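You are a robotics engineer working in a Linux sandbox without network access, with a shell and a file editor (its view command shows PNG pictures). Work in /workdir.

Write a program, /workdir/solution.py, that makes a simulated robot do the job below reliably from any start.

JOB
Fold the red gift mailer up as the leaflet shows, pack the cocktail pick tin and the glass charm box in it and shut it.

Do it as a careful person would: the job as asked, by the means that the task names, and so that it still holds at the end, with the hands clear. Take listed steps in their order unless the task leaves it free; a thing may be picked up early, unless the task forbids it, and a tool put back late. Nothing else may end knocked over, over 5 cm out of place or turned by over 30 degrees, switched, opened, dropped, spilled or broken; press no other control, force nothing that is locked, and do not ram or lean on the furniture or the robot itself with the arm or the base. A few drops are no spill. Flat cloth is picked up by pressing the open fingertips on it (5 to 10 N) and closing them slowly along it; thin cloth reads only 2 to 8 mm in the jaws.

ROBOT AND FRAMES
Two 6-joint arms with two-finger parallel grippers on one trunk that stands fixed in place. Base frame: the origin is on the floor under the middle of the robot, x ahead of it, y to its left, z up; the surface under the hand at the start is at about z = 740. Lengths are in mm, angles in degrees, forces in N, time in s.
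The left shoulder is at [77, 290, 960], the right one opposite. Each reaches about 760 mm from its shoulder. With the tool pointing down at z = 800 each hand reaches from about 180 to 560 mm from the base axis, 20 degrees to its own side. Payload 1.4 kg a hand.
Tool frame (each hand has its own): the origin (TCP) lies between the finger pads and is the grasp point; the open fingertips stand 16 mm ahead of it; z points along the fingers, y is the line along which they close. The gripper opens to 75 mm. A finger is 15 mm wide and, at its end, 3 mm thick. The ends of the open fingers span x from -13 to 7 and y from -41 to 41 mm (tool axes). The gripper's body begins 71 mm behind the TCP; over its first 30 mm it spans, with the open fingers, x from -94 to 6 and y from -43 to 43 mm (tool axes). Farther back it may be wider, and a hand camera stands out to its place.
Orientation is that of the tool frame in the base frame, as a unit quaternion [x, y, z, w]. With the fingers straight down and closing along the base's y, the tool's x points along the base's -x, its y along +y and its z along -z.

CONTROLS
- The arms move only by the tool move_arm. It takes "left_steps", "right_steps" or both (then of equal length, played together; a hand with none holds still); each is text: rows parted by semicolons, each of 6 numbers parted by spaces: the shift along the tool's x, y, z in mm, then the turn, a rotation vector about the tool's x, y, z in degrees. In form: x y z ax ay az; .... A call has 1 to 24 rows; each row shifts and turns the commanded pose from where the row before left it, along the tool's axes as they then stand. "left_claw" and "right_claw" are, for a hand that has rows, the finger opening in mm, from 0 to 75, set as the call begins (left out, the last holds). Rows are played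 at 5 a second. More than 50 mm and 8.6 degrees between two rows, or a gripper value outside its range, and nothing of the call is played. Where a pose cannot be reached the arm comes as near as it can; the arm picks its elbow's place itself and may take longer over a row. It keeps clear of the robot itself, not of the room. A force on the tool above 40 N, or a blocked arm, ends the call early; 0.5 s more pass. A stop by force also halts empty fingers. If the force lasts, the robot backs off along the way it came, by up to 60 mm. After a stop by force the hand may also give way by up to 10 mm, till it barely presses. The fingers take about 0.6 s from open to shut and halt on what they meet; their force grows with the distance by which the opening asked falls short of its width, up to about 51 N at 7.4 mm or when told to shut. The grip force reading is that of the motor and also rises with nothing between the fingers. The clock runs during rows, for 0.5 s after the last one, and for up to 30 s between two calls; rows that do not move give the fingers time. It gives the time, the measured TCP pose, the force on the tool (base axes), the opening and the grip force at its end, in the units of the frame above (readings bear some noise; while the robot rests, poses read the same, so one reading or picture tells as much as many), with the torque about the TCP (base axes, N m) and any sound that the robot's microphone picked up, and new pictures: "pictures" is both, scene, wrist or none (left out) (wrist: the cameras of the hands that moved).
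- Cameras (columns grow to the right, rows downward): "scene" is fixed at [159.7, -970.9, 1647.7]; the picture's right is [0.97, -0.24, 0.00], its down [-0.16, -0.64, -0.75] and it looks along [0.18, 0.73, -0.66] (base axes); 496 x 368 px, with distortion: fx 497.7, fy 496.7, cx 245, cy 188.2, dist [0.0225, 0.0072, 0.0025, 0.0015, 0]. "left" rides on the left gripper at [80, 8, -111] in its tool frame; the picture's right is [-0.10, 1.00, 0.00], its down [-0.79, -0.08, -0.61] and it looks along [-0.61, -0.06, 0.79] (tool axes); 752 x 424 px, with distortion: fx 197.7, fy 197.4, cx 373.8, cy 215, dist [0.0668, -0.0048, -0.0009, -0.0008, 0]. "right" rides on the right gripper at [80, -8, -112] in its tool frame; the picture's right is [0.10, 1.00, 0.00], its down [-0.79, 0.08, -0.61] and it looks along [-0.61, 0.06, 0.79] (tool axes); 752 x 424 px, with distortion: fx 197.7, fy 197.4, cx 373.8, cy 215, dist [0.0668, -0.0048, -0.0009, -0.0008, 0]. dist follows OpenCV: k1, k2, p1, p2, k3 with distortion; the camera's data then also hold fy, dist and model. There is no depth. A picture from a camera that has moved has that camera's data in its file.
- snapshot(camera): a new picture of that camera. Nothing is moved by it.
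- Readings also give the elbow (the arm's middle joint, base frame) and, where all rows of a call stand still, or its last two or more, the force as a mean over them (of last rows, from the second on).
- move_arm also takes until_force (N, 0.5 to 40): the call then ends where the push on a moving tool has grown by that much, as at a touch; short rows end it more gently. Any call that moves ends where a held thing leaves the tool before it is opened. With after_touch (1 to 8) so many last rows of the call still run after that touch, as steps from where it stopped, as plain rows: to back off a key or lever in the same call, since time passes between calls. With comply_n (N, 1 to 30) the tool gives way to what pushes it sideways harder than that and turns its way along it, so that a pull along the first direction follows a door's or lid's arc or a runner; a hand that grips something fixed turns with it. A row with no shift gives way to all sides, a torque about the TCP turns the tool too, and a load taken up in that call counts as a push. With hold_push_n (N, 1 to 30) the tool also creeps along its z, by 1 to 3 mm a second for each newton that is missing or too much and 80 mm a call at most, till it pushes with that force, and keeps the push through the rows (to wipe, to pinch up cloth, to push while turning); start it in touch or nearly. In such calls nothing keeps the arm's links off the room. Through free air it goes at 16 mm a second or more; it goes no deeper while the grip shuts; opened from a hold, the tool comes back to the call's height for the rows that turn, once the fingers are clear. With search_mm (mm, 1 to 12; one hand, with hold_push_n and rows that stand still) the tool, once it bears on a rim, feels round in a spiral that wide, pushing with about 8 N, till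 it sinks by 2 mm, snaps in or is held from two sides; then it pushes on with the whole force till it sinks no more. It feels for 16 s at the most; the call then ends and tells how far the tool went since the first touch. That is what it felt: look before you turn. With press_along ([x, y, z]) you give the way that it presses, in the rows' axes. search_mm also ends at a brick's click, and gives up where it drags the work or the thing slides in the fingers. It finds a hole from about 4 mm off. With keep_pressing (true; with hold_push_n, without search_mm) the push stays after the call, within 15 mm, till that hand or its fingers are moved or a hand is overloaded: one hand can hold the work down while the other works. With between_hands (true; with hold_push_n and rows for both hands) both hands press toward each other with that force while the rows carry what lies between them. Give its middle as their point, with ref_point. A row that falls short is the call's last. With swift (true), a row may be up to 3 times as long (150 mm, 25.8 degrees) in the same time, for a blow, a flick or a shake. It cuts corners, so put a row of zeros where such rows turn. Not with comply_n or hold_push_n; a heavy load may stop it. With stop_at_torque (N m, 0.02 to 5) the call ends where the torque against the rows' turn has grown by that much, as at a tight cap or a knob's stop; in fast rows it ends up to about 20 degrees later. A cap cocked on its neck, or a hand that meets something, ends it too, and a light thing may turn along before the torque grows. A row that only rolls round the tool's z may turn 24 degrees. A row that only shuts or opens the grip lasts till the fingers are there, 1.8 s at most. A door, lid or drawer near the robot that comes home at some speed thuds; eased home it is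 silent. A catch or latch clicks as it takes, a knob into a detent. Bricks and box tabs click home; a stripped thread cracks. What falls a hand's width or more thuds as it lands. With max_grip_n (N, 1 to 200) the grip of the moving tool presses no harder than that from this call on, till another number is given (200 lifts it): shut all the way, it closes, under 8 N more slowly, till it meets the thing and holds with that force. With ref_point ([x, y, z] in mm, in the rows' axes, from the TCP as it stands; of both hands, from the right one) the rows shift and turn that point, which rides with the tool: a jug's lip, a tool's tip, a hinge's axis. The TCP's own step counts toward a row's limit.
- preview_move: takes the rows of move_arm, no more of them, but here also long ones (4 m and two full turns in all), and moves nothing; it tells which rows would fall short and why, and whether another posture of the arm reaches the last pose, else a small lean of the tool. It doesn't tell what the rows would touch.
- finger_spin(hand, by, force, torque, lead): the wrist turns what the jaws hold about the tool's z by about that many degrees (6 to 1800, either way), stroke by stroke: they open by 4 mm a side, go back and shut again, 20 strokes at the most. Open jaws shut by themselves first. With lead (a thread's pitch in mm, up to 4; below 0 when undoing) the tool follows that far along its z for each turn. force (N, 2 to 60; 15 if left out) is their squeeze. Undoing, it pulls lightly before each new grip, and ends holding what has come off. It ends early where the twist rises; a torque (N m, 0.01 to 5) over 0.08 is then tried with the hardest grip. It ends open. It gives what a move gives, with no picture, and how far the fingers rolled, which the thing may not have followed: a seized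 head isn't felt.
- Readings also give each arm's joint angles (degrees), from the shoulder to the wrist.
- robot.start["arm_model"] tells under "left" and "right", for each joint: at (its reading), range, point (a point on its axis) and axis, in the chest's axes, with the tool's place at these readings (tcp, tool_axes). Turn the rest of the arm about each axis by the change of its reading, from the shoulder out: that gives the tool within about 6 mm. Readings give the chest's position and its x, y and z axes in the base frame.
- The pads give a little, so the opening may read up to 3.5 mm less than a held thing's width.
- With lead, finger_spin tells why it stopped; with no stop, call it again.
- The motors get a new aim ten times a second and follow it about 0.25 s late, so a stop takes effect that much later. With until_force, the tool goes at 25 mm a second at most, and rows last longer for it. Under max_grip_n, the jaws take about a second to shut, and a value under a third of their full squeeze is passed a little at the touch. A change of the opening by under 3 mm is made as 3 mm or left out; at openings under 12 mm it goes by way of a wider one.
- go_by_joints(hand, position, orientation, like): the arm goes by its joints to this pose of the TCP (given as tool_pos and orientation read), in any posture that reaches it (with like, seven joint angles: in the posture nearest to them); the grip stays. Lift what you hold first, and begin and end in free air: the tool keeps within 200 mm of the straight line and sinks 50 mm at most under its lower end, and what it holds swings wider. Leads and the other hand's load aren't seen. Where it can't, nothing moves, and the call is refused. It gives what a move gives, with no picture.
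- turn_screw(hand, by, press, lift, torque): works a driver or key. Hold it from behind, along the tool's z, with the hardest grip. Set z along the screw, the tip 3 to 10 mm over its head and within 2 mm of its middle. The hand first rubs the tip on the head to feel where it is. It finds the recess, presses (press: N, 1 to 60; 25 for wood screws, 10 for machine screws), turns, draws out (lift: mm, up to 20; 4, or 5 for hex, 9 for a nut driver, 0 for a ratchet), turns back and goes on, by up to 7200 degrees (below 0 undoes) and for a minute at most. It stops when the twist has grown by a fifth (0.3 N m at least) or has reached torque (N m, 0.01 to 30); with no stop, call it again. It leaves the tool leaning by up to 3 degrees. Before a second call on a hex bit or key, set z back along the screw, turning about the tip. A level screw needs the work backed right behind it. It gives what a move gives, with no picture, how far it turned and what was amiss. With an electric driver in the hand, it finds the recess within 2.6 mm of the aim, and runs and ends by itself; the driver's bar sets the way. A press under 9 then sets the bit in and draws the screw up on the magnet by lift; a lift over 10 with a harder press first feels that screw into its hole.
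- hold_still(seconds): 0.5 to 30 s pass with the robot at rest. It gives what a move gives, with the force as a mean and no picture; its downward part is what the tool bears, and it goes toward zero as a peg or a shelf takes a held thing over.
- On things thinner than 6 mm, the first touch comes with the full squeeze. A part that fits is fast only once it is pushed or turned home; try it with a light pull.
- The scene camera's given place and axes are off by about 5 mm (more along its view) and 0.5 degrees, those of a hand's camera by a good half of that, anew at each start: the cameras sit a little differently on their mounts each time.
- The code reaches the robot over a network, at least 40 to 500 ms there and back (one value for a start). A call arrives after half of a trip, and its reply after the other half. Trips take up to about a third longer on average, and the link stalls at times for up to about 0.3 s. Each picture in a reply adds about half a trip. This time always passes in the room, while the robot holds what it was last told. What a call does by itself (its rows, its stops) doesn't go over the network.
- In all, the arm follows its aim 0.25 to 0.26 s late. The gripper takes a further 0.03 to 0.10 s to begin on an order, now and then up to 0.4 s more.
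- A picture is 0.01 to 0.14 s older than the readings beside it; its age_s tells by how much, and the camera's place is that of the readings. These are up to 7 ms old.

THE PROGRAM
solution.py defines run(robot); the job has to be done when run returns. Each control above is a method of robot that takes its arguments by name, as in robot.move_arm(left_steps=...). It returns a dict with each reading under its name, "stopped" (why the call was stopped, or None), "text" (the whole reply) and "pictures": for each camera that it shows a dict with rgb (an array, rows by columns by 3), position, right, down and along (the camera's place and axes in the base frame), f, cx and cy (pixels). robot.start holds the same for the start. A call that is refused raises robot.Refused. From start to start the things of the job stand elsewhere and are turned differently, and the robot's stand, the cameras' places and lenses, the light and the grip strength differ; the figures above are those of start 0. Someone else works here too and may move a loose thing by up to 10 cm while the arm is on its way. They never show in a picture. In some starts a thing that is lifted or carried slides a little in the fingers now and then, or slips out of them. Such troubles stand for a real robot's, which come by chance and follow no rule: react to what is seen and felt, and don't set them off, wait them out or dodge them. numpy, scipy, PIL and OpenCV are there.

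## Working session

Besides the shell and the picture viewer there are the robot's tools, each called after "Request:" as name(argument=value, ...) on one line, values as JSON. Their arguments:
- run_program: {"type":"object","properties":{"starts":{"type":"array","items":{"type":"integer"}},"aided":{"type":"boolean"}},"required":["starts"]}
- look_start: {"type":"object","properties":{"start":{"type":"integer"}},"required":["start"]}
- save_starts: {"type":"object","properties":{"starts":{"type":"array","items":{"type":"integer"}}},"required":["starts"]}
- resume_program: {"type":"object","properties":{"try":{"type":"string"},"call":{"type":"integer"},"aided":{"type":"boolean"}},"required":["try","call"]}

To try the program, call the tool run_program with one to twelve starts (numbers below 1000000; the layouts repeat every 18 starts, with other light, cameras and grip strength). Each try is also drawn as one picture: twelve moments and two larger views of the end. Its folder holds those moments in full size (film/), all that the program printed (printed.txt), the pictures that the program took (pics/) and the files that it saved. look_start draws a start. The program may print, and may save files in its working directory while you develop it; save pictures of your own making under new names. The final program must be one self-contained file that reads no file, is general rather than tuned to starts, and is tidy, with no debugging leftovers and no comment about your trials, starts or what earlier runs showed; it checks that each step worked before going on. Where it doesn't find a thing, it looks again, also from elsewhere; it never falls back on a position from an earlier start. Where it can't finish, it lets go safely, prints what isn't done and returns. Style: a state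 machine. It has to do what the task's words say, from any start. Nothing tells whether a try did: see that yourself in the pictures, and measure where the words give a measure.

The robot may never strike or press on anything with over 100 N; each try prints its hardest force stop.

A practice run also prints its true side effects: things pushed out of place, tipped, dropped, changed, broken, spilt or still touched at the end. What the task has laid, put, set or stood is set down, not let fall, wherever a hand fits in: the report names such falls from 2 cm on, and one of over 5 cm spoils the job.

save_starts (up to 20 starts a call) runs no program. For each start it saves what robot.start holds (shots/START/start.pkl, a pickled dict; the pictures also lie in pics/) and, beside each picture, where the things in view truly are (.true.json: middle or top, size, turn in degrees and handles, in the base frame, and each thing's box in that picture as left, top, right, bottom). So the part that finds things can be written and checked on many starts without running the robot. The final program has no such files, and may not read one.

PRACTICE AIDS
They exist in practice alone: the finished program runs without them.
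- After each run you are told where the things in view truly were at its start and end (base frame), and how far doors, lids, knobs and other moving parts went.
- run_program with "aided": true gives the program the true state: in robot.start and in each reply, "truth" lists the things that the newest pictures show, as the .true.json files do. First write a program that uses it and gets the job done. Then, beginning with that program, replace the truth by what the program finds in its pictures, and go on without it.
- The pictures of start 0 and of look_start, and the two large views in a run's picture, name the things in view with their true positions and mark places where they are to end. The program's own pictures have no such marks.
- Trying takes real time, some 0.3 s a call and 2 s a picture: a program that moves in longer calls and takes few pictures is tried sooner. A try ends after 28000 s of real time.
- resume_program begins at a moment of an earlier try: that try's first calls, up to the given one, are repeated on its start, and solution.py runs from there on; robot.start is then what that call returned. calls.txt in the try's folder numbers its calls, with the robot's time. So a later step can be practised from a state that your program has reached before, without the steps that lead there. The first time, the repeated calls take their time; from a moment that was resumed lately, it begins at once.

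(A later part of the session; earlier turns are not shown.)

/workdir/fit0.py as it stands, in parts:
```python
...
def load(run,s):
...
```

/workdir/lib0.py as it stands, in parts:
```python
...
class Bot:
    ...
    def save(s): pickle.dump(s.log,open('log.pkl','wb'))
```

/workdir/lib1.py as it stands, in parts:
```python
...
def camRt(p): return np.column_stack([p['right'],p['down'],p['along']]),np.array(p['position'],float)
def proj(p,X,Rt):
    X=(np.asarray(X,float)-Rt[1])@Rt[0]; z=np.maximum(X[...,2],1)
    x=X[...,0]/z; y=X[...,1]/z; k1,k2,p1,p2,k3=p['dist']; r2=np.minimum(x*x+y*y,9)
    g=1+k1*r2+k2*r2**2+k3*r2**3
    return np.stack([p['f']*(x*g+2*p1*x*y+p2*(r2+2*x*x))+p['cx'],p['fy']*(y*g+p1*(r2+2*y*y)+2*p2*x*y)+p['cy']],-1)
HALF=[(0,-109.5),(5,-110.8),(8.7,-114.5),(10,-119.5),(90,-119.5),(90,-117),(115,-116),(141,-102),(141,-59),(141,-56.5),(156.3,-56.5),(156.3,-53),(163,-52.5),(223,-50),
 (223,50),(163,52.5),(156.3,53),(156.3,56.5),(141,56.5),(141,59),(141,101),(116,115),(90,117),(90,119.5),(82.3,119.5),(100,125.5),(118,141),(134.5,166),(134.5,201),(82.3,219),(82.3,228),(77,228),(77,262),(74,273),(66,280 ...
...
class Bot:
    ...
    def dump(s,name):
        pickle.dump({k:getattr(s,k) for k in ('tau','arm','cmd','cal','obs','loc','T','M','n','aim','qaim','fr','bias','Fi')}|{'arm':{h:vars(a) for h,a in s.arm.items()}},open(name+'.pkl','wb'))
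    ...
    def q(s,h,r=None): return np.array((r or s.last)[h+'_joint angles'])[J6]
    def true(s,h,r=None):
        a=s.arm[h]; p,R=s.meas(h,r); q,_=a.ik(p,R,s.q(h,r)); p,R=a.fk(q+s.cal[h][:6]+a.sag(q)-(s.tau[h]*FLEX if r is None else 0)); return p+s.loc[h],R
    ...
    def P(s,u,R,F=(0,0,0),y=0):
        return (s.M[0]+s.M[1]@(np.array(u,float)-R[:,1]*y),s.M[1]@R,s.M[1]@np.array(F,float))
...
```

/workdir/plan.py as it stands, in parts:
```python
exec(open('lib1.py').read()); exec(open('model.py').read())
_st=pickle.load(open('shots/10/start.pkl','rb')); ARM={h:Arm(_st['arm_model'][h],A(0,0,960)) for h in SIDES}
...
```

```bash
cd /workdir && grep -l "flick(" e*.py; for f in e18 e19 e20; do echo "#### $f"; cat $f.py; done | cut -c1-330; python3 -c "
import pickle,numpy as np
np.set_printoptions(precision=0,suppress=True)
for i,l in enumerate(pickle.load(open('lay.pkl','rb'))): print(i,l)
" | cut -c1-200; ls shots/3 shots/3/pics; cat runs/033_start10/out.txt | cut -c1-200 | head -40
```

```text
e20.py
e21.py
#### e18
@guard
def run(b):
    b.load('/workdir/runs/033_start10/s0.pkl'); b.snap('scene')
    sg=1; h,g=HAND[sg],HAND[-sg]; R=tool2(-45,0,-20); y=0; RH=blade(0,0,35,180)
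    b.go(left=b.P([-198,10,30],RH),right=[b.P([190,60,90],R),b.P([170,212,75],R),b.P([96,212,68],R)],left_claw=50,right_claw=0,pictures='scene')
    H=press(b,g,(-198,10),RH,N=25,op=50,z=6); b.show('hold')
    f=fold(b,h,A(94,62,-18),(0,1,0),Z,156,(38,50,62,75,90),R,lambda a:np.interp(a,[50,80],[2,0]),y,(g,H),f=.5,tag='bw',give=(.5,0))
    f=fold(b,h,A(94,60,0),(0,1,0),Z,136,(102,114,125),R,0,y,(g,H),f=f,tag='bw',give=(.5,0))
    for u,r in ((80,120),(65,100),(55,80)):
        f=fold(b,h,A(u,60,2),(0,1,0),Z,r,(125,),R,1,y,(g,H),f=f*1.15,tag='slide',give=(0,0))
    f=fold(b,h,A(55,58,4),(0,1,0),Z,78,(132,140,146,150),R,0,y,(g,H),f=f,tag='bw',give=(.5,0),cap=12)
    b.snap('scene')
    f=fold(b,h,A(55,60,4),(0,1,0),Z,78,(135,120,105),R,0,y,(g,H),f=1,tag='bw',give=(.5,0))
    b.go(right=[b.P(A(75,85,85),R),b.P(A(170,85,130),R)],pictures='wrist'); b.show('rest')
#### e19
@guard
def run(b):
    b.load('/workdir/runs/034_start10/s1.pkl'); b.snap('scene')
    sg=1; h,g=HAND[sg],HAND[-sg]; R=tool2(-45,0,-20); y=0; b.p('bw',bwang(b))
    for fm,T in ((5,15),(5,30),(10,30),(18,5),(18,30)):
        b.go(right=[b.P(A(140,100,125),R),b.P(A(94,95,125),R),b.P(A(94,45,135),R),b.P(A(80,0,105),R),b.P(A(55,14,64),R,[0,-1,-1])],lin=15)
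        b.go(right=b.P(A(55,4,57),R,A(0,-.64,-.77)*fm),lin=5); b.p('press',fm,b.tip(h),'bw %.1f'%bwang(b),b.ang(),b.mp())
        b.call('hold_still',seconds=T); b.p('held',T,b.tip(h),'bw %.1f'%bwang(b),b.ang(),b.mp())
        b.go(right=[b.P(A(55,14,66),R),b.P(A(70,45,85),R),b.P(A(75,85,85),R),b.P(A(170,85,130),R)],lin=20); b.p('rest %.1f'%bwang(b),b.ang())
        b.call('hold_still',seconds=10); b.p('rest %.1f'%bwang(b),b.ang())
#### e20
@guard
def run(b):
    b.load('/workdir/runs/033_start10/s0.pkl'); b.snap('scene')
    RH=tool2(30,0,270); h='right'; op=56
    R=blade(90,10,8,0); y=yo(R,90,op)
    b.go(left=b.P([-40,5,40],RH),right=[b.P([100,-100,60],R,y=y),b.P([45,-132,40],R,y=y)],left_claw=0,right_claw=op)
    H=press(b,'left',(-25,12),RH,N=28); b.show('hold'); b.dump('s0'); b.p('calls',b.n)
    for under,lean,F in ((10,8,8),(10,8,14),(10,0,14),(3,8,14)):
        R=blade(90,under,lean,0)
        y,E=engage(b,h,(45,-119.5),90,R,F=F,op=op,tag='eng')
        b.snap('right')
        C=A(45,-56.5,E[2]); r=C[1]-E[1]
        for a,f in ((0,1),(2,2),(5,3),(10,3),(20,3),(30,3)):
            an=flick(b,h,C,(0,-1,0),Z,r,(a,),R,lambda a:F,lambda a:f,y)
            b.p(a,f,'%.1f %.1f'%an,b.tip(h,y),b.force(h),'fw',now(b,'front wall'),b.mp())
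            if an[0]>now(b,'front wall')+8: break
        b.go(right=[b.P([45,-122,30],R,y=y),b.P([45,-135,22],R,y=y)]); b.show('rest',y=y)
        if now(b,'front wall')>2: break
0 (328.0, -20.0, -52.0, (361.0, 320.0, -172.0), (355.0, -288.0, -124.0))
1 (310.0, 40.0, -70.0, (410.0, 389.0, 1.0), (392.0, -275.0, -96.0))
2 (342.0, 15.0, -93.0, (411.0, 360.0, 155.0), (402.0, -323.0, 70.0))
3 (371.0, 92.0, -125.0, (424.0, 456.0, -92.0), (438.0, -262.0, -17.0))
4 (353.0, -81.0, -123.0, (463.0, 204.0, -164.0), (432.0, -363.0, 69.0))
5 (307.0, 21.0, -86.0, (403.0, 249.0, 23.0), (314.0, -351.0, -1.0))
6 (286.0, -88.0, -60.0, (405.0, 275.0, -53.0), (350.0, -388.0, -126.0))
7 (379.0, 107.0, -51.0, (495.0, 467.0, 14.0), (486.0, -268.0, -95.0))
8 (391.0, 191.0, -121.0, (486.0, 500.0, -88.0), (456.0, -222.0, 85.0))
9 (267.0, 127.0, -71.0, (376.0, 374.0, -24.0), (388.0, -214.0, -150.0))
10 (364.0, 6.0, -83.0, (413.0, 258.0, -40.0), (423.0, -311.0, -116.0))
11 (343.0, 128.0, -99.0, (380.0, 416.0, -87.0), (363.0, -256.0, -132.0))
12 (269.0, -42.0, -63.0, (361.0, 263.0, 87.0), (351.0, -399.0, 68.0))
13 (347.0, -16.0, -71.0, (508.0, 275.0, 148.0), (484.0, -308.0, 47.0))
14 (326.0, -2.0, -113.0, (409.0, 259.0, 137.0), (404.0, -378.0, -154.0))
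15 (293.0, 103.0, -89.0, (357.0, 416.0, -106.0), (399.0, -287.0, 176.0))
16 (373.0, -68.0, -86.0, (479.0, 395.0, -172.0), (507.0, -287.0, -13.0))
17 (268.0, 10.0, -76.0, (365.0, 291.0, 25.0), (370.0, -314.0, -113.0))
shots/3:
pics
start.pkl

shots/3/pics:
000_left.json
000_left.png
000_left.true.json
000_right.json
000_right.png
000_right.true.json
000_scene.json
000_scene.png
000_scene.true.json
61 clear | l [-189.3   20.5   80.4] e[0.7 0.5 0.4] F[ 0.1  0.5 -1.7] | r [124.9 -12.4  39.5] e[-0.1 -2.4 -0.5] F[0.8 0.1 1.3] | bw=30 M(-1 0 1 -87 0)
dragged [351.   0. 740.] -90.0
calls 68
72 hold | l [-201.2    4.2    4.4] e[-1.5 -0.2 -1.1] F[ -0.2   0.  -23.6] | r [ 94.2 182.   73.7] e[-3.3  2.5 -0.5] F[-0.1  0.2 -1.1] | bw=28 llw=4 l=3 tf=0 M(0 0 2 -90 0)
73 bw 40: 39 r-0.1 x+1.1 f1.2 bw=36 llw=4 l=4 tf=0 M(0 0 2 y0 t0)
74 bw 50: 49 r-5.4 x+1.2 f1.5 bw=46 l=6 tf=0 M(0 0 2 y0 t0)
75 bw 60: 61 r-8.8 x+3.4 f1.0 bw=56 l=7 rlw=3 tf=-1 M(0 0 2 y0 t0)
76 bw 70: 69 r-6.2 x+1.0 f1.3 bw=63 lfe=0 low=0 l=7 rlw=5 tf=-3 M(0 0 3 y0 t1)
77 bw 80: 78 r-3.6 x-0.6 f1.9 bw=71 lfe=1 low=1 l=7 rlw=7 tf=-5 M(0 0 4 y0 t1)
78 bw 90: 92 r-7.8 x+2.2 f1.3 lfe=1 llw=4 l=9 rlw=7 tf=0 M(0 0 2 y0 t0)
79 bw 100: 100 r-2.3 x+0.4 f1.2 lfe=1 llw=4 low=1 l=9 rlw=7 tf=0 M(0 0 4 y0 t1)
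80 bw 110: 108 r-3.0 x+0.7 f1.6 lfe=1 llw=4 low=1 l=9 rlw=8 tf=0 M(0 0 3 y0 t1)
81 bw 120: 116 r-2.3 x-0.7 f2.6 lfe=1 llw=4 low=1 l=6 rlw=15 tf=-4 M(0 0 4 y0 t1)
82 bw 130: 130 r-1.3 x+5.8 f2.7 lfe=1 llw=4 l=3 rlw=28 tf=-7 M(0 0 2 y0 t0)
83 bw 140: 143 r+3.2 x+7.6 f0.4 lfe=1 llw=4 l=9 rlw=28 M(0 0 2 y0 t0)
84 bw 150: 150 r+1.5 x+6.9 f0.4 lbe=-1 lfe=1 llw=4 l=15 rlw=33 M(0 0 2 y0 t0)
85 bw 158: 158 r-0.4 x+5.4 f1.1 lbe=-4 llw=4 l=24 rlw=37 M(0 0 2 y0 t0)
86 bw 165: 164 r-4.0 x+4.4 f2.7 lbe=-7 llw=4 l=33 rlw=40 M(0 0 2 y0 t0)
88 bw 150: 152 r+0.5 x+7.0 f-1.0 lbe=-4 lfe=1 llw=4 l=20 rlw=30 M(0 0 2 y0 t0)
89 bw 130: 128 r-1.6 x+0.9 f0.1 lbe=-1 lfe=1 llw=4 low=0 l=18 rbe=-1 rlw=18 M(0 0 3 y0 t1)
90 bw 110: 110 r-2.0 x+2.7 f-0.0 lbe=-1 lfe=1 llw=4 l=17 rbe=-1 rlw=18 M(0 0 2 y0 t1)
91 bw 90: 92 r-0.8 x+3.2 f-0.5 bw=96 lbe=-1 lfe=1 llw=4 l=16 rbe=-1 rlw=18 M(0 0 2 y0 t0)
92 bw 75: 78 r+3.8 x+3.1 f-1.5 bw=80 lbe=-1 lfe=1 llw=4 l=23 rbe=-1 rlw=12 tf=5 M(0 0 1 y0 t0)
93 rest | l [-201.2    4.2    4.7] e[-0.  -0.   0.3] F[  0.8   0.3 -24.8] | r [168.1  58.1 158.2] e[-0.5 -1.7 -0.9] F[ 0.4 -0.2  1.7] | lbe=-1 lfe=1 llw=4 l=13 rbe=-1 rlw=13 tf=1 M(0 0 2 -90 0)
lbe=-1 lfe=1 llw=4 l=13 rbe=-1 rlw=13 tf=1
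lbe=-1 lfe=1 llw=4 l=13 rbe=-1 rlw=13 tf=1
lbe=-1 lfe=1 llw=4 l=13 rbe=-1 rlw=13 tf=1
```

```bash
cd /workdir && for f in e14 e15 e16 e17; do echo "#### $f"; cat $f.py; done | cut -c1-330; for r in 028 029 030 031 032; do echo "## $r"; head -22 runs/${r}_start10/out.txt | cut -c1-130; done
```

```text
#### e14
@guard
def run(b):
    b.load('/workdir/runs/004_start10/s0.pkl')
    RL=tool2(22,0,270); u=60; R=tool2(-20,8,0)
    b.go(left=b.P([10,5,30],RL),right=b.P([u,-130,40],R),left_claw=0,right_claw=60,pictures='both')
    H=press(b,'left',(10,5),RL); b.show('hold')
    y,E=engage(b,'right',(u,-119.5),90,R,tag='fw'); hv=E[1]+63
    def wp(a,r=63,F=6,n=True,R=R):
        c,s=cs(a); e=A(0,-c,s); return W(A(u,hv,E[2])+r*e,R,-F*e,y,e if n else None)
    for a in (4,8,12,16,20,25,30,35,40,45,50,45,40,35,30,25):
        track(b,H,wp(a),keep=a!=4,hold='left'); t=b.tip('right',y); an=np.degrees(np.arctan2(t[2]-E[2],hv-t[1])); c,s=cs(an); F=b.force('right')
        b.p(a,t,'an %.0f ft %.1f fr %.1f'%(an,F@A(0,s,c),F@A(0,c,-s)),b.ang(),b.mp())
        if a>=12 and b.T['front wall']['now']<2: break
#### e15
def run(robot):
    b=Bot(robot); b.load('/workdir/runs/004_start10/s0.pkl'); rng=np.random.default_rng(0); D=[]; t0=time.time()
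    M=rv([0,0,-90])
    def rand(h,p):
        a=b.arm[h]
        for k in range(200):
            R=M@tool(rng.uniform(0,360),rng.uniform(0,50),rng.uniform(-157,20) if h=='right' else rng.uniform(160,337))
            qs=[a.ik(x,R,b.q(h)) for x in p]
            if all(e<.1 and a.margin(q).min()>5 for q,e in qs): return R
    def rows(h,poses):
        p,R=b.cmd[h]; o=[]
        for p1,R1 in poses: o.append(np.r_[R.T@(p1-p),lg(R.T@R1)]); p,R=p1,R1
        return ';'.join(' '.join('%.3f'%x for x in r) for r in o)
    for op in (0,75):
        b.go(**PARK,left_claw=op,right_claw=op,still=3)
        for i in range(450):
            if i%3<2:
                pl=A(rng.uniform(330,470),rng.uniform(-20,60),rng.uniform(770,850)); p1=pl+A(rng.uniform(-130,130),0,rng.uniform(-60,100)); p1[0]=np.clip(p1[0],300,520); p0=p1+A(0,-300,0)
                Rl=rand('left',[pl]); Rr=rand('right',[p0,p1])
                if Rl is None or Rr is None: continue
                kw=dict(left_steps=rows('left',[(pl,Rl)]*2),right_steps=rows('right',[(p0,Rr),(p1,Rr)])); d=dict(pl=pl,Rl=Rl)
            else:
                p0=A(400,rng.uniform(-220,60),rng.uniform(755,900)); p1=p0+A(-230,0,0); Rr=rand('right',[p0,p0+A(-160,0,0)])
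                if Rr is None: continue
                kw=dict(right_steps=rows('right',[(p0,Rr),(p1,Rr)])); d={}
            try: t=robot.preview_move(**kw)['text']
            except robot.Refused as e: t='refused '+str(e)
            D.append(dict(d,p0=p0,p1=p1,Rr=Rr,op=op,text=t))
    pickle.dump(D,open('col.pkl','wb')); b.p(len(D),time.time()-t0)
    for d in D[:6]: b.p(d['text'])
#### e16
@guard
def run(b):
    b.load('/workdir/runs/031_start10/s1.pkl'); b.snap('scene')
    sg=-1; h,g=HAND[sg],HAND[-sg]; az=270-19*sg; R=blade(az,10,20,90-109*sg); d=A(*cs(az),0); y=yo(R,az,60)
    b.go(**{h:[b.P([sg*125,215,120],R,y=y),b.P([sg*108,232,40],R,y=y),b.P([sg*106,228,9],R,y=y)]}); b.show('behind',y=y)
    f=fold(b,h,A(sg*104,56.5,-10),(0,1,0),Z,156,(8,14,20,26,32,40,48,56,64,72,80),R,1.5,y,f=1.5,tag='bw',give=(.5,0))
    b.snap(h)
    f=fold(b,h,A(sg*104,56.5,-10),(0,1,0),Z,156,(72,64,56,48,40,30),R,0,y,f=f,tag='bw',give=(.5,0))
#### e17
@guard
def run(b):
    b.load('/workdir/runs/004_start10/s0.pkl')
    b.snap('scene'); drag(b,300,0,-90,tag='drag'); b.dump('s0'); b.p('calls',b.n)
    sg=-1; h,g=HAND[sg],HAND[-sg]; az=270-19*sg; RH=blade(0,0,25,90+90*sg); d=A(*cs(az),0)
    b.go(**{g:b.P([0,-10,30],RH),h:b.P([sg*105,222,50],blade(az,7,10,90-109*sg)),g+'_claw':50,h+'_claw':60},pictures='scene')
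    H=press(b,g,(0,-10),RH,op=50)
    for lean,un in ((0,7),(12,7),(25,7),(25,3),(25,14)):
        R=blade(az,un,lean,90-109*sg); y=yo(R,az,60); E=A(sg*108,210,0); z0=low(R)
        b.go(**{h:b.P(E-8*d+20*Z,R,y=y)})
        b.settle(h,E-7*d+(z0+5)*Z,R,y=y,n=1)
        b.go(**{h:b.P(E-6*d+z0*Z,R,-4*Z,y)},lin=3,still=1); z0=b.tip(h,y)[2]; o=f'lean {lean} {un}:'
        for f,fz in ((0,4),(1,3),(2,3),(3,3),(4,3),(5,3),(6,3),(6,1)):
            b.go(**{h:b.P(E+z0*Z,R,f*d-fz*Z,y)},lin=3); t=b.tip(h,y); o+=' (%.1f %.1f)'%((t-E)@d,t[2])
        b.p(o,b.ang(),b.mp())
        if un==7: b.snap(h)
        b.go(**{h:[b.P(b.tip(h,y)-2*d,R,y=y),b.P(E-8*d+20*Z,R,y=y)]})
## 028
16 hold | l [-95.4 227.1  44.4] e[-0.4 -0.9 -5.6] F[ 0.5 -0.2 -0.4] | r [ 61.  -38.8   4. ] e[  1.8 -12.8  -4.6] F[  0.4   0.2 -20
22 bw (-10.2 0.8) (-0.1 1.6) (-0.0 2.0) M(0 0 1 y0 t0)
23 bw 2: 1 r-5.0 x-8.2 f1.9  M(-1 -2 1 y1 t0)
24 bw 5: 4 r-11.6 x-17.6 f2.6 bw=2 llw=0 l=1 M(-3 -5 1 y4 t0)
25 bw 9: 9 r-15.8 x-21.5 f2.6 bw=5 llw=1 l=3 M(-3 -7 1 y5 t0)
26 bw 14: 13 r-20.9 x-26.3 f3.0 bw=7 llw=2 l=5 M(-3 -10 1 y6 t0)
27 bw 20: 20 r-23.7 x-28.9 f2.9 bw=10 llw=5 l=8 M(-3 -11 1 y7 t0)
28 bw 27: 33 r-56.5 x-17.6 f0.6 llw=0 tf=0 M(-3 -12 1 y7 t0)
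29 bw 35: 40 r-55.9 x-18.7 f-1.3 llw=0 M(-3 -12 1 y7 t0)
30 bw 45: 48 r-44.8 x-21.6 f-2.0 llw=0 M(-3 -12 1 y7 t0)
31 bw 55: 56 r-28.0 x-20.3 f-2.0 llw=0 M(-3 -12 1 y7 t0)
32 bw 65: 62 r-17.2 x-17.0 f-1.0 llw=0 M(-3 -12 1 y7 t0)
33 bw 75: 73 r-12.5 x-14.6 f-0.2 llw=0 M(-3 -12 1 y7 t0)
34 bw 85: 83 r-12.9 x-16.1 f0.2 llw=0 M(-3 -12 1 y7 t0)
35 bw 95: 95 r-13.3 x-12.5 f0.3  M(-3 -12 1 y7 t0)
36 bw 105: 105 r-11.0 x-11.9 f0.4  M(-3 -12 1 y7 t0)
38 off | l [-94.7  -6.8 181.2] e[1.2 2.8 3.8] F[ 0.2  0.3 -0.5] | r [ 61.7 -38.2   4.3] e[0.7 0.6 0.2] F[ -0.4   0.3 -20.6] |  M(-
41 rest | l [-199.3    2.8   62.5] e[0.7 2.8 2.5] F[ 0.5  0.9 -8.8] | r [ 61.1 -39.6  29.4] e[-0.6 -1.4  0.2] F[ 2.  -0.7  2.6] | 
## 029
  LIMIT left [ 12.8  84.9   6.3  81.5  63.1 -44.7] 11.8
16 hold | l [-98.8 220.5  46.5] e[-3.8 -7.5 -3.5] F[ 1.4  0.5 -2.5] | r [-12.3 -11.9   9. ] e[-2.4 -1.  -0.2] F[  1.1  -0.9 -26.2]
22 bw (-17.1 2.5) (-4.5 4.2) (-4.3 3.5) M(0 0 1 y0 t0)
23 bw 2: 3 r+2.7 x+5.3 f0.9 bw=2 llw=6 tf=-5 M(0 0 1 y0 t0)
24 bw 5: 4 r+3.0 x+5.3 f1.2 bw=2 llw=2 l=1 tf=0 M(0 0 1 y0 t0)
25 bw 9: 9 r+2.9 x+5.5 f1.2 bw=5 llw=2 l=4 tf=0 M(0 0 1 y0 t0)
26 bw 14: 13 r+2.3 x+5.4 f1.8 bw=8 llw=2 l=7 tf=0 M(0 0 1 y0 t0)
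27 bw 20: 19 r+2.0 x+5.4 f2.4 bw=11 llw=4 l=10 tf=0 M(0 0 1 y0 t0)
28 bw 27: 26 r+1.6 x+5.2 f3.0 bw=16 llw=6 l=14 tf=0 M(0 0 1 y0 t0)
29 bw 35: 44 r-55.8 x+12.8 f0.2 bw=2 l=1 M(0 0 1 y0 t0)
30 bw 43: 47 r-47.6 x+11.5 f-1.3 bw=2 l=1 M(0 0 1 y0 t0)
31 bw 51: 50 r-27.7 x+8.1 f-1.0 bw=2 l=1 M(0 0 1 y0 t0)
32 bw 60: 56 r-13.2 x+6.0 f0.5 bw=2 l=1 M(0 0 1 y0 t0)
33 bw 70: 68 r-11.2 x+6.1 f1.1 bw=2 l=1 M(0 0 1 y0 t0)
35 off | l [-73.6  98.2 173.8] e[ 5.7 11.9 -0.9] F[-0.2 -0.7 -1.1] | r [-10.9 -13.3   7.9] e[ 1.4 -1.3 -1.1] F[ -2.2   1.4 -27.3] 
38 rest | l [-192.6   16.9   62.9] e[ 7.4 16.9  2.9] F[ 0.2  0.1 -9.1] | r [ -8.4 -13.6  28.6] e[ 2.4 -0.2 -4.1] F[ 1.2 -0.9  4.1]
## 030
24 hold | l [-101.7  223.7   41.1] e[-1.7  1.7  1.1] F[ 0.  -0.4 -0.1] | r [ -8.3 -12.2   8.7] e[-1.5 -1.4 -0.7] F[  1.2  -0.9 -25
30 bw (-10.7 1.8) (-4.1 3.2) (-4.0 3.2) M(-1 1 1 y0 t0)
31 bw 2: 3 r+0.6 x-0.9 f0.8 bw=1 llw=1 l=1 M(0 1 1 y0 t0)
32 bw 5: 4 r+1.0 x-0.9 f1.5 bw=2 llw=1 l=1 M(0 1 1 y0 t0)
33 bw 9: 8 r+1.0 x-1.0 f2.1 bw=4 llw=3 l=4 M(0 0 1 y0 t0)
35 bw 14: 13 r-1.4 x-0.9 f2.7 bw=7 llw=5 l=7 M(1 -1 1 y0 t0)
36 bw 20: 19 r-2.6 x-1.0 f3.2 bw=10 llw=8 l=11 M(1 -1 1 y0 t0)
38 bw 23: 30 r-41.9 x+5.7 f0.3 llw=0 M(1 -1 1 y0 t0)
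## 031
24 hold | l [-101.7  223.7   41.1] e[-1.7  1.7  1.1] F[ 0.  -0.4 -0.1] | r [ -8.5 -12.7   8.4] e[-1.7 -1.7 -1.2] F[  1.6  -1.  -25
30 bw (-10.7 2.0) (-3.9 2.9) (-3.7 2.8) M(-1 1 1 y0 t0)
(np.float64(63.44299397314994), np.float64(-29.618166899703454)) bw=7 llw=0 l=2 M(-1 1 1 y0 t0)
[-101.6  114.7  118.3] bw=7 llw=0 l=2 M(-1 1 1 y0 t0)
[-101.6  114.6  118.3] bw=7 llw=0 l=2 M(-1 1 1 y0 t0)
[-101.7  114.5  118.4] bw=7 llw=0 l=2 M(-1 1 1 y0 t0)
[-101.7  114.4  118.4] bw=7 llw=0 l=2 M(-1 1 1 y0 t0)
36 off | l [-90.  103.1 131.4] e[ 1.8 -2.4 -2.3] F[-0.1  0.6  0.3] | r [ -8.  -13.    7.9] e[-1.3 -2.  -1.7] F[  1.9  -1.1 -24.7] 
37 off | l [-152.   102.8  149.4] e[-2.  -0.3 -1.8] F[ 0.  -0.3  1.7] | r [ -8.4 -13.    8.3] e[-1.7 -2.  -1.3] F[  1.8  -1.  -25.
## 032
39 behind | l [-104.4  226.9    8.2] e[ 1.5 -1.2 -0.9] F[ 0.2 -0.5 -1.3] | r [ -8.1 -43.9   8.6] e[-1.7 -1.9 -0.9] F[  1.6  -1.  -
40 bw 8: 8 r-0.8 x-1.8 f1.8 bw=7 llw=0 l=2 M(0 0 1 y0 t0)
41 bw 14: 13 r-2.0 x-2.8 f2.4 bw=11 llw=1 l=4 M(0 0 1 y0 t0)
42 bw 20: 20 r-2.4 x-2.7 f2.1 bw=17 llw=4 l=7 M(0 0 1 y0 t0)
43 bw 26: 25 r-2.9 x-3.2 f2.6 bw=20 llw=5 l=8 M(0 0 1 y0 t0)
44 bw 32: 31 r-3.8 x-3.5 f2.9 bw=25 llw=7 l=10 M(0 0 1 y0 t0)
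45 bw 40: 40 r-4.9 x-3.6 f2.7 bw=31 llw=9 l=13 M(0 0 1 y0 t0)
46 bw 48: 48 r-6.1 x-4.2 f2.7 bw=38 llw=10 l=14 M(0 0 1 y0 t0)
47 bw 56: 56 r-7.4 x-4.1 f2.6 bw=46 llw=12 l=14 M(0 0 1 y0 t0)
48 bw 64: 64 r-8.8 x-3.7 f2.4 bw=55 llw=14 l=13 tf=-1 M(0 0 1 y0 t0)
49 bw 72: 72 r-8.8 x-4.4 f2.4 bw=63 llw=15 l=11 tf=0 M(0 0 1 y0 t0)
50 bw 80: 82 r-12.5 x-4.4 f1.8 bw=75 llw=13 l=12 tf=0 M(0 0 1 y0 t0)
52 bw 72: 74 r-6.4 x-4.6 f1.0 bw=68 llw=10 l=10 tf=0 M(0 0 1 y0 t0)
53 bw 64: 65 r-6.2 x-3.6 f0.7 bw=60 llw=9 l=9 tf=0 M(0 0 1 y0 t0)
54 bw 56: 56 r-5.5 x-3.3 f0.7 bw=52 llw=7 l=8 tf=0 M(0 0 1 y0 t0)
55 bw 48: 48 r-3.6 x-3.5 f0.8 bw=45 llw=6 l=6 tf=0 M(0 0 1 y0 t0)
56 bw 40: 40 r-3.0 x-2.8 f0.7 bw=38 llw=5 l=5 tf=0 M(0 0 1 y0 t0)
57 bw 30: 30 r-3.0 x-1.8 f0.6 bw=31 llw=4 l=4 tf=0 M(0 0 1 y0 t0)
```

```bash
cd /workdir && python3 - <<'E'
from PIL import Image
ims=[Image.open(f'shots/{i}/pics/000_scene.png') for i in (0,1,3,4,6,8,9,12,13)]
W,H=ims[0].size; o=Image.new('RGB',(W*3,H*3))
for k,im in enumerate(ims): o.paste(im,(k%3*W,k//3*H))
o.save('v/a.png'); print(o.size)
import json
for i in range(18):
    j=json.load(open(f'shots/{i}/pics/000_scene.json')); print(i,j['position'],round(j['f']),j['along'])
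E
```

```text
(1488, 1104)
0 [159.7, -970.9, 1647.7] 498 [0.1834, 0.7315, -0.6567]
1 [141.2, 23.7, 1787.8] 406 [0.2691, 0.0266, -0.9628]
2 [261.4, -107.4, 1819.6] 356 [0.0954, 0.0394, -0.9947]
3 [42.1, -34.2, 1824.1] 488 [0.3528, 0.1056, -0.9297]
4 [251.3, -218.7, 1806.1] 349 [0.1003, 0.11, -0.9889]
5 [188.2, -129.8, 1758.4] 368 [0.0867, 0.0501, -0.995]
6 [192.3, -306.2, 1762.8] 299 [0.1581, 0.2077, -0.9653]
7 [322.4, -179.6, 1825.6] 298 [0.1081, 0.2257, -0.9682]
8 [-4.2, 228.8, 2142.4] 498 [0.3105, -0.1091, -0.9443]
9 [169.5, -94.1, 1741.4] 400 [0.1845, 0.2505, -0.9504]
10 [268.1, -169.4, 1769.4] 283 [0.1032, 0.1533, -0.9828]
11 [107.5, -78.1, 1769.6] 498 [0.3525, 0.1347, -0.9261]
12 [270.0, -714.3, 1501.9] 410 [0.0742, 0.6321, -0.7714]
13 [232.1, -153.7, 1756.7] 362 [0.2542, 0.122, -0.9594]
14 [0.9, -83.9, 2091.5] 498 [0.2961, -0.0039, -0.9552]
15 [184.3, -195.4, 1800.0] 385 [0.1144, 0.1836, -0.9763]
16 [150.8, -70.3, 1838.4] 393 [0.2871, 0.1037, -0.9523]
17 [200.2, -198.8, 1747.5] 334 [0.0793, 0.1472, -0.9859]
```

View /workdir/v/a.png

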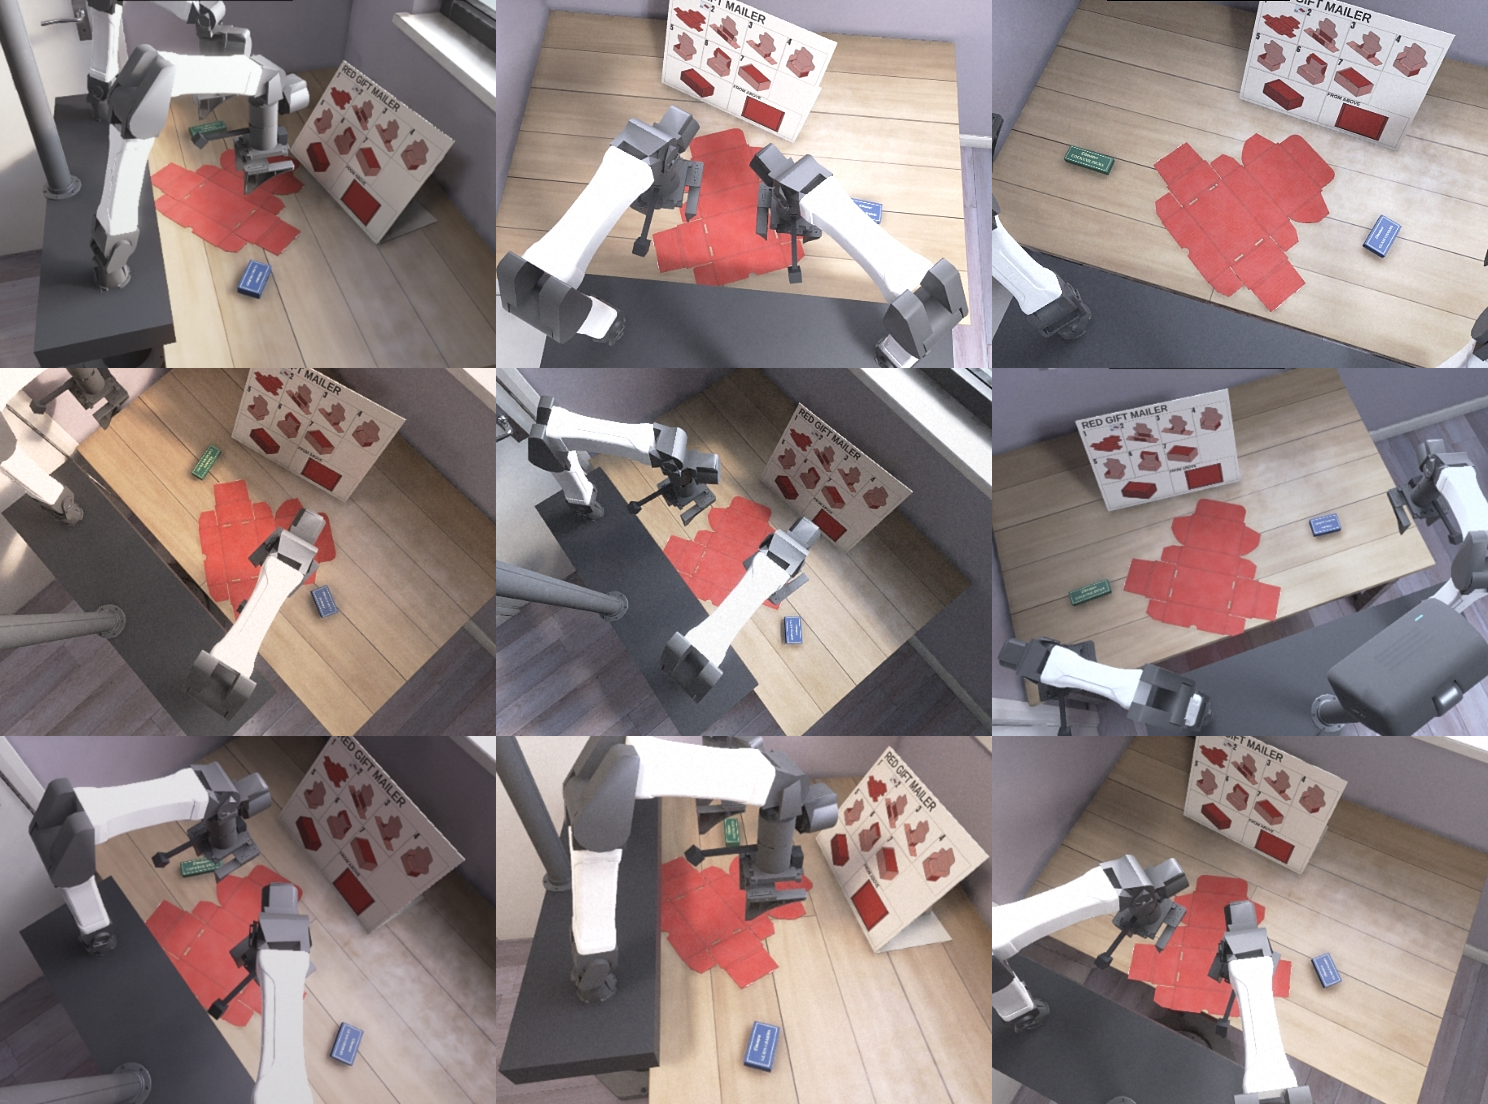

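```bash
cd /workdir && cat > t19.py <<'E'
import json,pickle,numpy as np
from scipy.spatial.transform import Rotation as Rot
np.set_printoptions(precision=0,suppress=True,linewidth=200)
LF={}
for i in range(18):
    st=pickle.load(open(f'shots/{i}/start.pkl','rb')); L=None
    for c in ('scene','left','right'):
        j=json.load(open(f'shots/{i}/pics/000_{c}.true.json')); j=j if isinstance(j,list) else j.get('things',j)
        for t in j:
            if 'leaflet' in t['name']: L=t
    if i==0: print(L)
    o=''
    if L:
        c=np.array(L['centre']); y=np.radians(L['yaw']); n=np.array([-np.sin(y),np.cos(y)]); t=np.array([np.cos(y),np.sin(y)]); b=c[:2]-n*77; LF[i]=(b,L['yaw'])
        o=f"yaw {L['yaw']:.0f} ends {b-215*t} {b+215*t} x@y=+77,-77: {[round(b[0]+(yy-b[1])*t[0]/t[1]) for yy in (77,-77)]}"
    print(i,o,'|',*[f"{np.array(st[h+'_tool_pos'])} z{Rot.from_quat(st[h+'_orientation']).as_matrix()[:,2]*10} x{Rot.from_quat(st[h+'_orientation']).as_matrix()[:,0]*10}" for h in ('left','right')],np.array(st['chest position']))
pickle.dump(LF,open('leaf.pkl','wb'))
E
python3 t19.py
```

```text
None
0  | [309. 133. 952.] z[  0.   0. -10.] x[-10.   0.  -0.] [ 356. -171.  953.] z[  0.   0. -10.] x[-10.   0.  -0.] [ -0.  -0. 960.]
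1  | [ 284.  176. 1000.] z[  0.  -0. -10.] x[-10.   0.  -0.] [268. -47. 954.] z[  0.   0. -10.] x[-10.  -0.  -0.] [  0.   0. 960.]
2  | [312. 119. 954.] z[  0.  -0. -10.] x[-10.   0.  -0.] [ 312. -104.  954.] z[ -0.  -0. -10.] x[-10.  -0.   0.] [  0.   0. 960.]
3  | [270. 583. 954.] z[  0.   0. -10.] x[-10.  -0.  -0.] [ 373. -455.  952.] z[  0.  -0. -10.] x[-10.   0.  -0.] [ -0.  -0. 960.]
4  | [291. 418. 952.] z[ -0.  -0. -10.] x[-10.  -0.   0.] [ 337. -205.  976.] z[  0.   0. -10.] x[-10.   0.  -0.] [ -0.  -0. 960.]
5  | [ 304.  144. 1020.] z[  0.   0. -10.] x[-10.   0.  -0.] [ 345. -192.  953.] z[  0.   0. -10.] x[-10.   0.  -0.] [ -0.  -0. 960.]
6  | [264.  67. 996.] z[  0.  -0. -10.] x[-10.   0.  -0.] [ 314. -234. 1016.] z[ -0.   0. -10.] x[-10.  -0.   0.] [ -0.  -0. 960.]
7  | [334. 213. 976.] z[  0.  -0. -10.] x[-10.   0.  -0.] [ 294. -411.  951.] z[ -0.  -0. -10.] x[-10.   0.   0.] [  0.  -0. 960.]
8  | [187. 530. 986.] z[ -0.   0. -10.] x[-10.  -0.   0.] [ 307. -377.  953.] z[ -0.  -0. -10.] x[-10.   0.   0.] [ -0.   0. 960.]
9  | [346. 270. 952.] z[  0.   0. -10.] x[-10.   0.  -0.] [275.  -1. 982.] z[  0.   0. -10.] x[-10.  -0.  -0.] [  0.  -0. 960.]
10  | [352. 182. 953.] z[  0.   0. -10.] x[-10.   0.  -0.] [ 307. -131.  953.] z[  0.   0. -10.] x[-10.   0.  -0.] [  0.  -0. 960.]
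11  | [ 281.  279. 1025.] z[  0.   0. -10.] x[-10.   0.  -0.] [275. -22. 953.] z[  0.   0. -10.] x[-10.  -0.  -0.] [  0.  -0. 960.]
12  | [269.  54. 954.] z[  0.  -0. -10.] x[-10.   0.  -0.] [ 343. -198.  953.] z[  0.   0. -10.] x[-10.   0.  -0.] [ -0.  -0. 960.]
13  | [315. 109. 954.] z[  0.  -0. -10.] x[-10.   0.  -0.] [ 314. -114.  953.] z[  0.   0. -10.] x[-10.  -0.  -0.] [  0.  -0. 960.]
14  | [316. 107. 954.] z[  0.  -0. -10.] x[-10.   0.  -0.] [ 282. -179. 1011.] z[  0.   0. -10.] x[-10.   0.  -0.] [ -0.  -0. 960.]
15  | [328. 220. 952.] z[  0.  -0. -10.] x[-10.  -0.  -0.] [ 298. -404.  953.] z[ -0.  -0. -10.] x[-10.   0.   0.] [ -0.  -0. 960.]
16  | [338. 513. 954.] z[  0.   0. -10.] x[-10.  -0.  -0.] [ 257. -475.  951.] z[ -0.  -0. -10.] x[-10.   0.   0.] [  0.  -0. 960.]
17  | [305. 135. 993.] z[  0.  -0. -10.] x[-10.   0.  -0.] [ 312. -116.  953.] z[  0.   0. -10.] x[-10.  -0.  -0.] [ -0.  -0. 960.]
```

```bash
cd /workdir && cat > t20.py <<'E'
exec(open('lib1.py').read()); exec(open('model.py').read())
ims=[]
xs=np.arange(900,100,-3.); ys=np.arange(650,-650,-3.); X=np.stack([*np.meshgrid(xs,ys,indexing='ij'),np.full((len(xs),len(ys)),740.)],-1)
for i in range(18):
    p=pickle.load(open(f'shots/{i}/start.pkl','rb'))['pictures']['scene']; q=proj(p,X,camRt(p)).astype(np.float32)
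    im=cv2.remap(p['rgb'],q[...,0],q[...,1],cv2.INTER_LINEAR).copy(); px=lambda P:np.round(np.c_[(650-P[:,1])/3,(900-P[:,0])/3]).astype(np.int32)
    o=np.array(HALF); o=np.vstack([o,(o*[-1,1])[::-1]]); cv2.polylines(im,[px(np.c_[300+o[:,1],-o[:,0]])],True,(0,255,255),1)
    for x in (200,600,700): cv2.line(im,(0,(900-x)//3),(440,(900-x)//3),(255,255,0),1)
    for y in (-400,400): cv2.line(im,((650-y)//3,0),((650-y)//3,300),(255,255,0),1)
    cv2.putText(im,str(i),(5,20),0,.7,(255,255,255),2); ims.append(im)
ims+=[ims[0]*0]*2
cv2.imwrite('v/a.png',np.vstack([np.hstack(ims[k:k+4]) for k in range(0,20,4)])[...,::-1])
E
python3 t20.py
```

```text
(no output)
```

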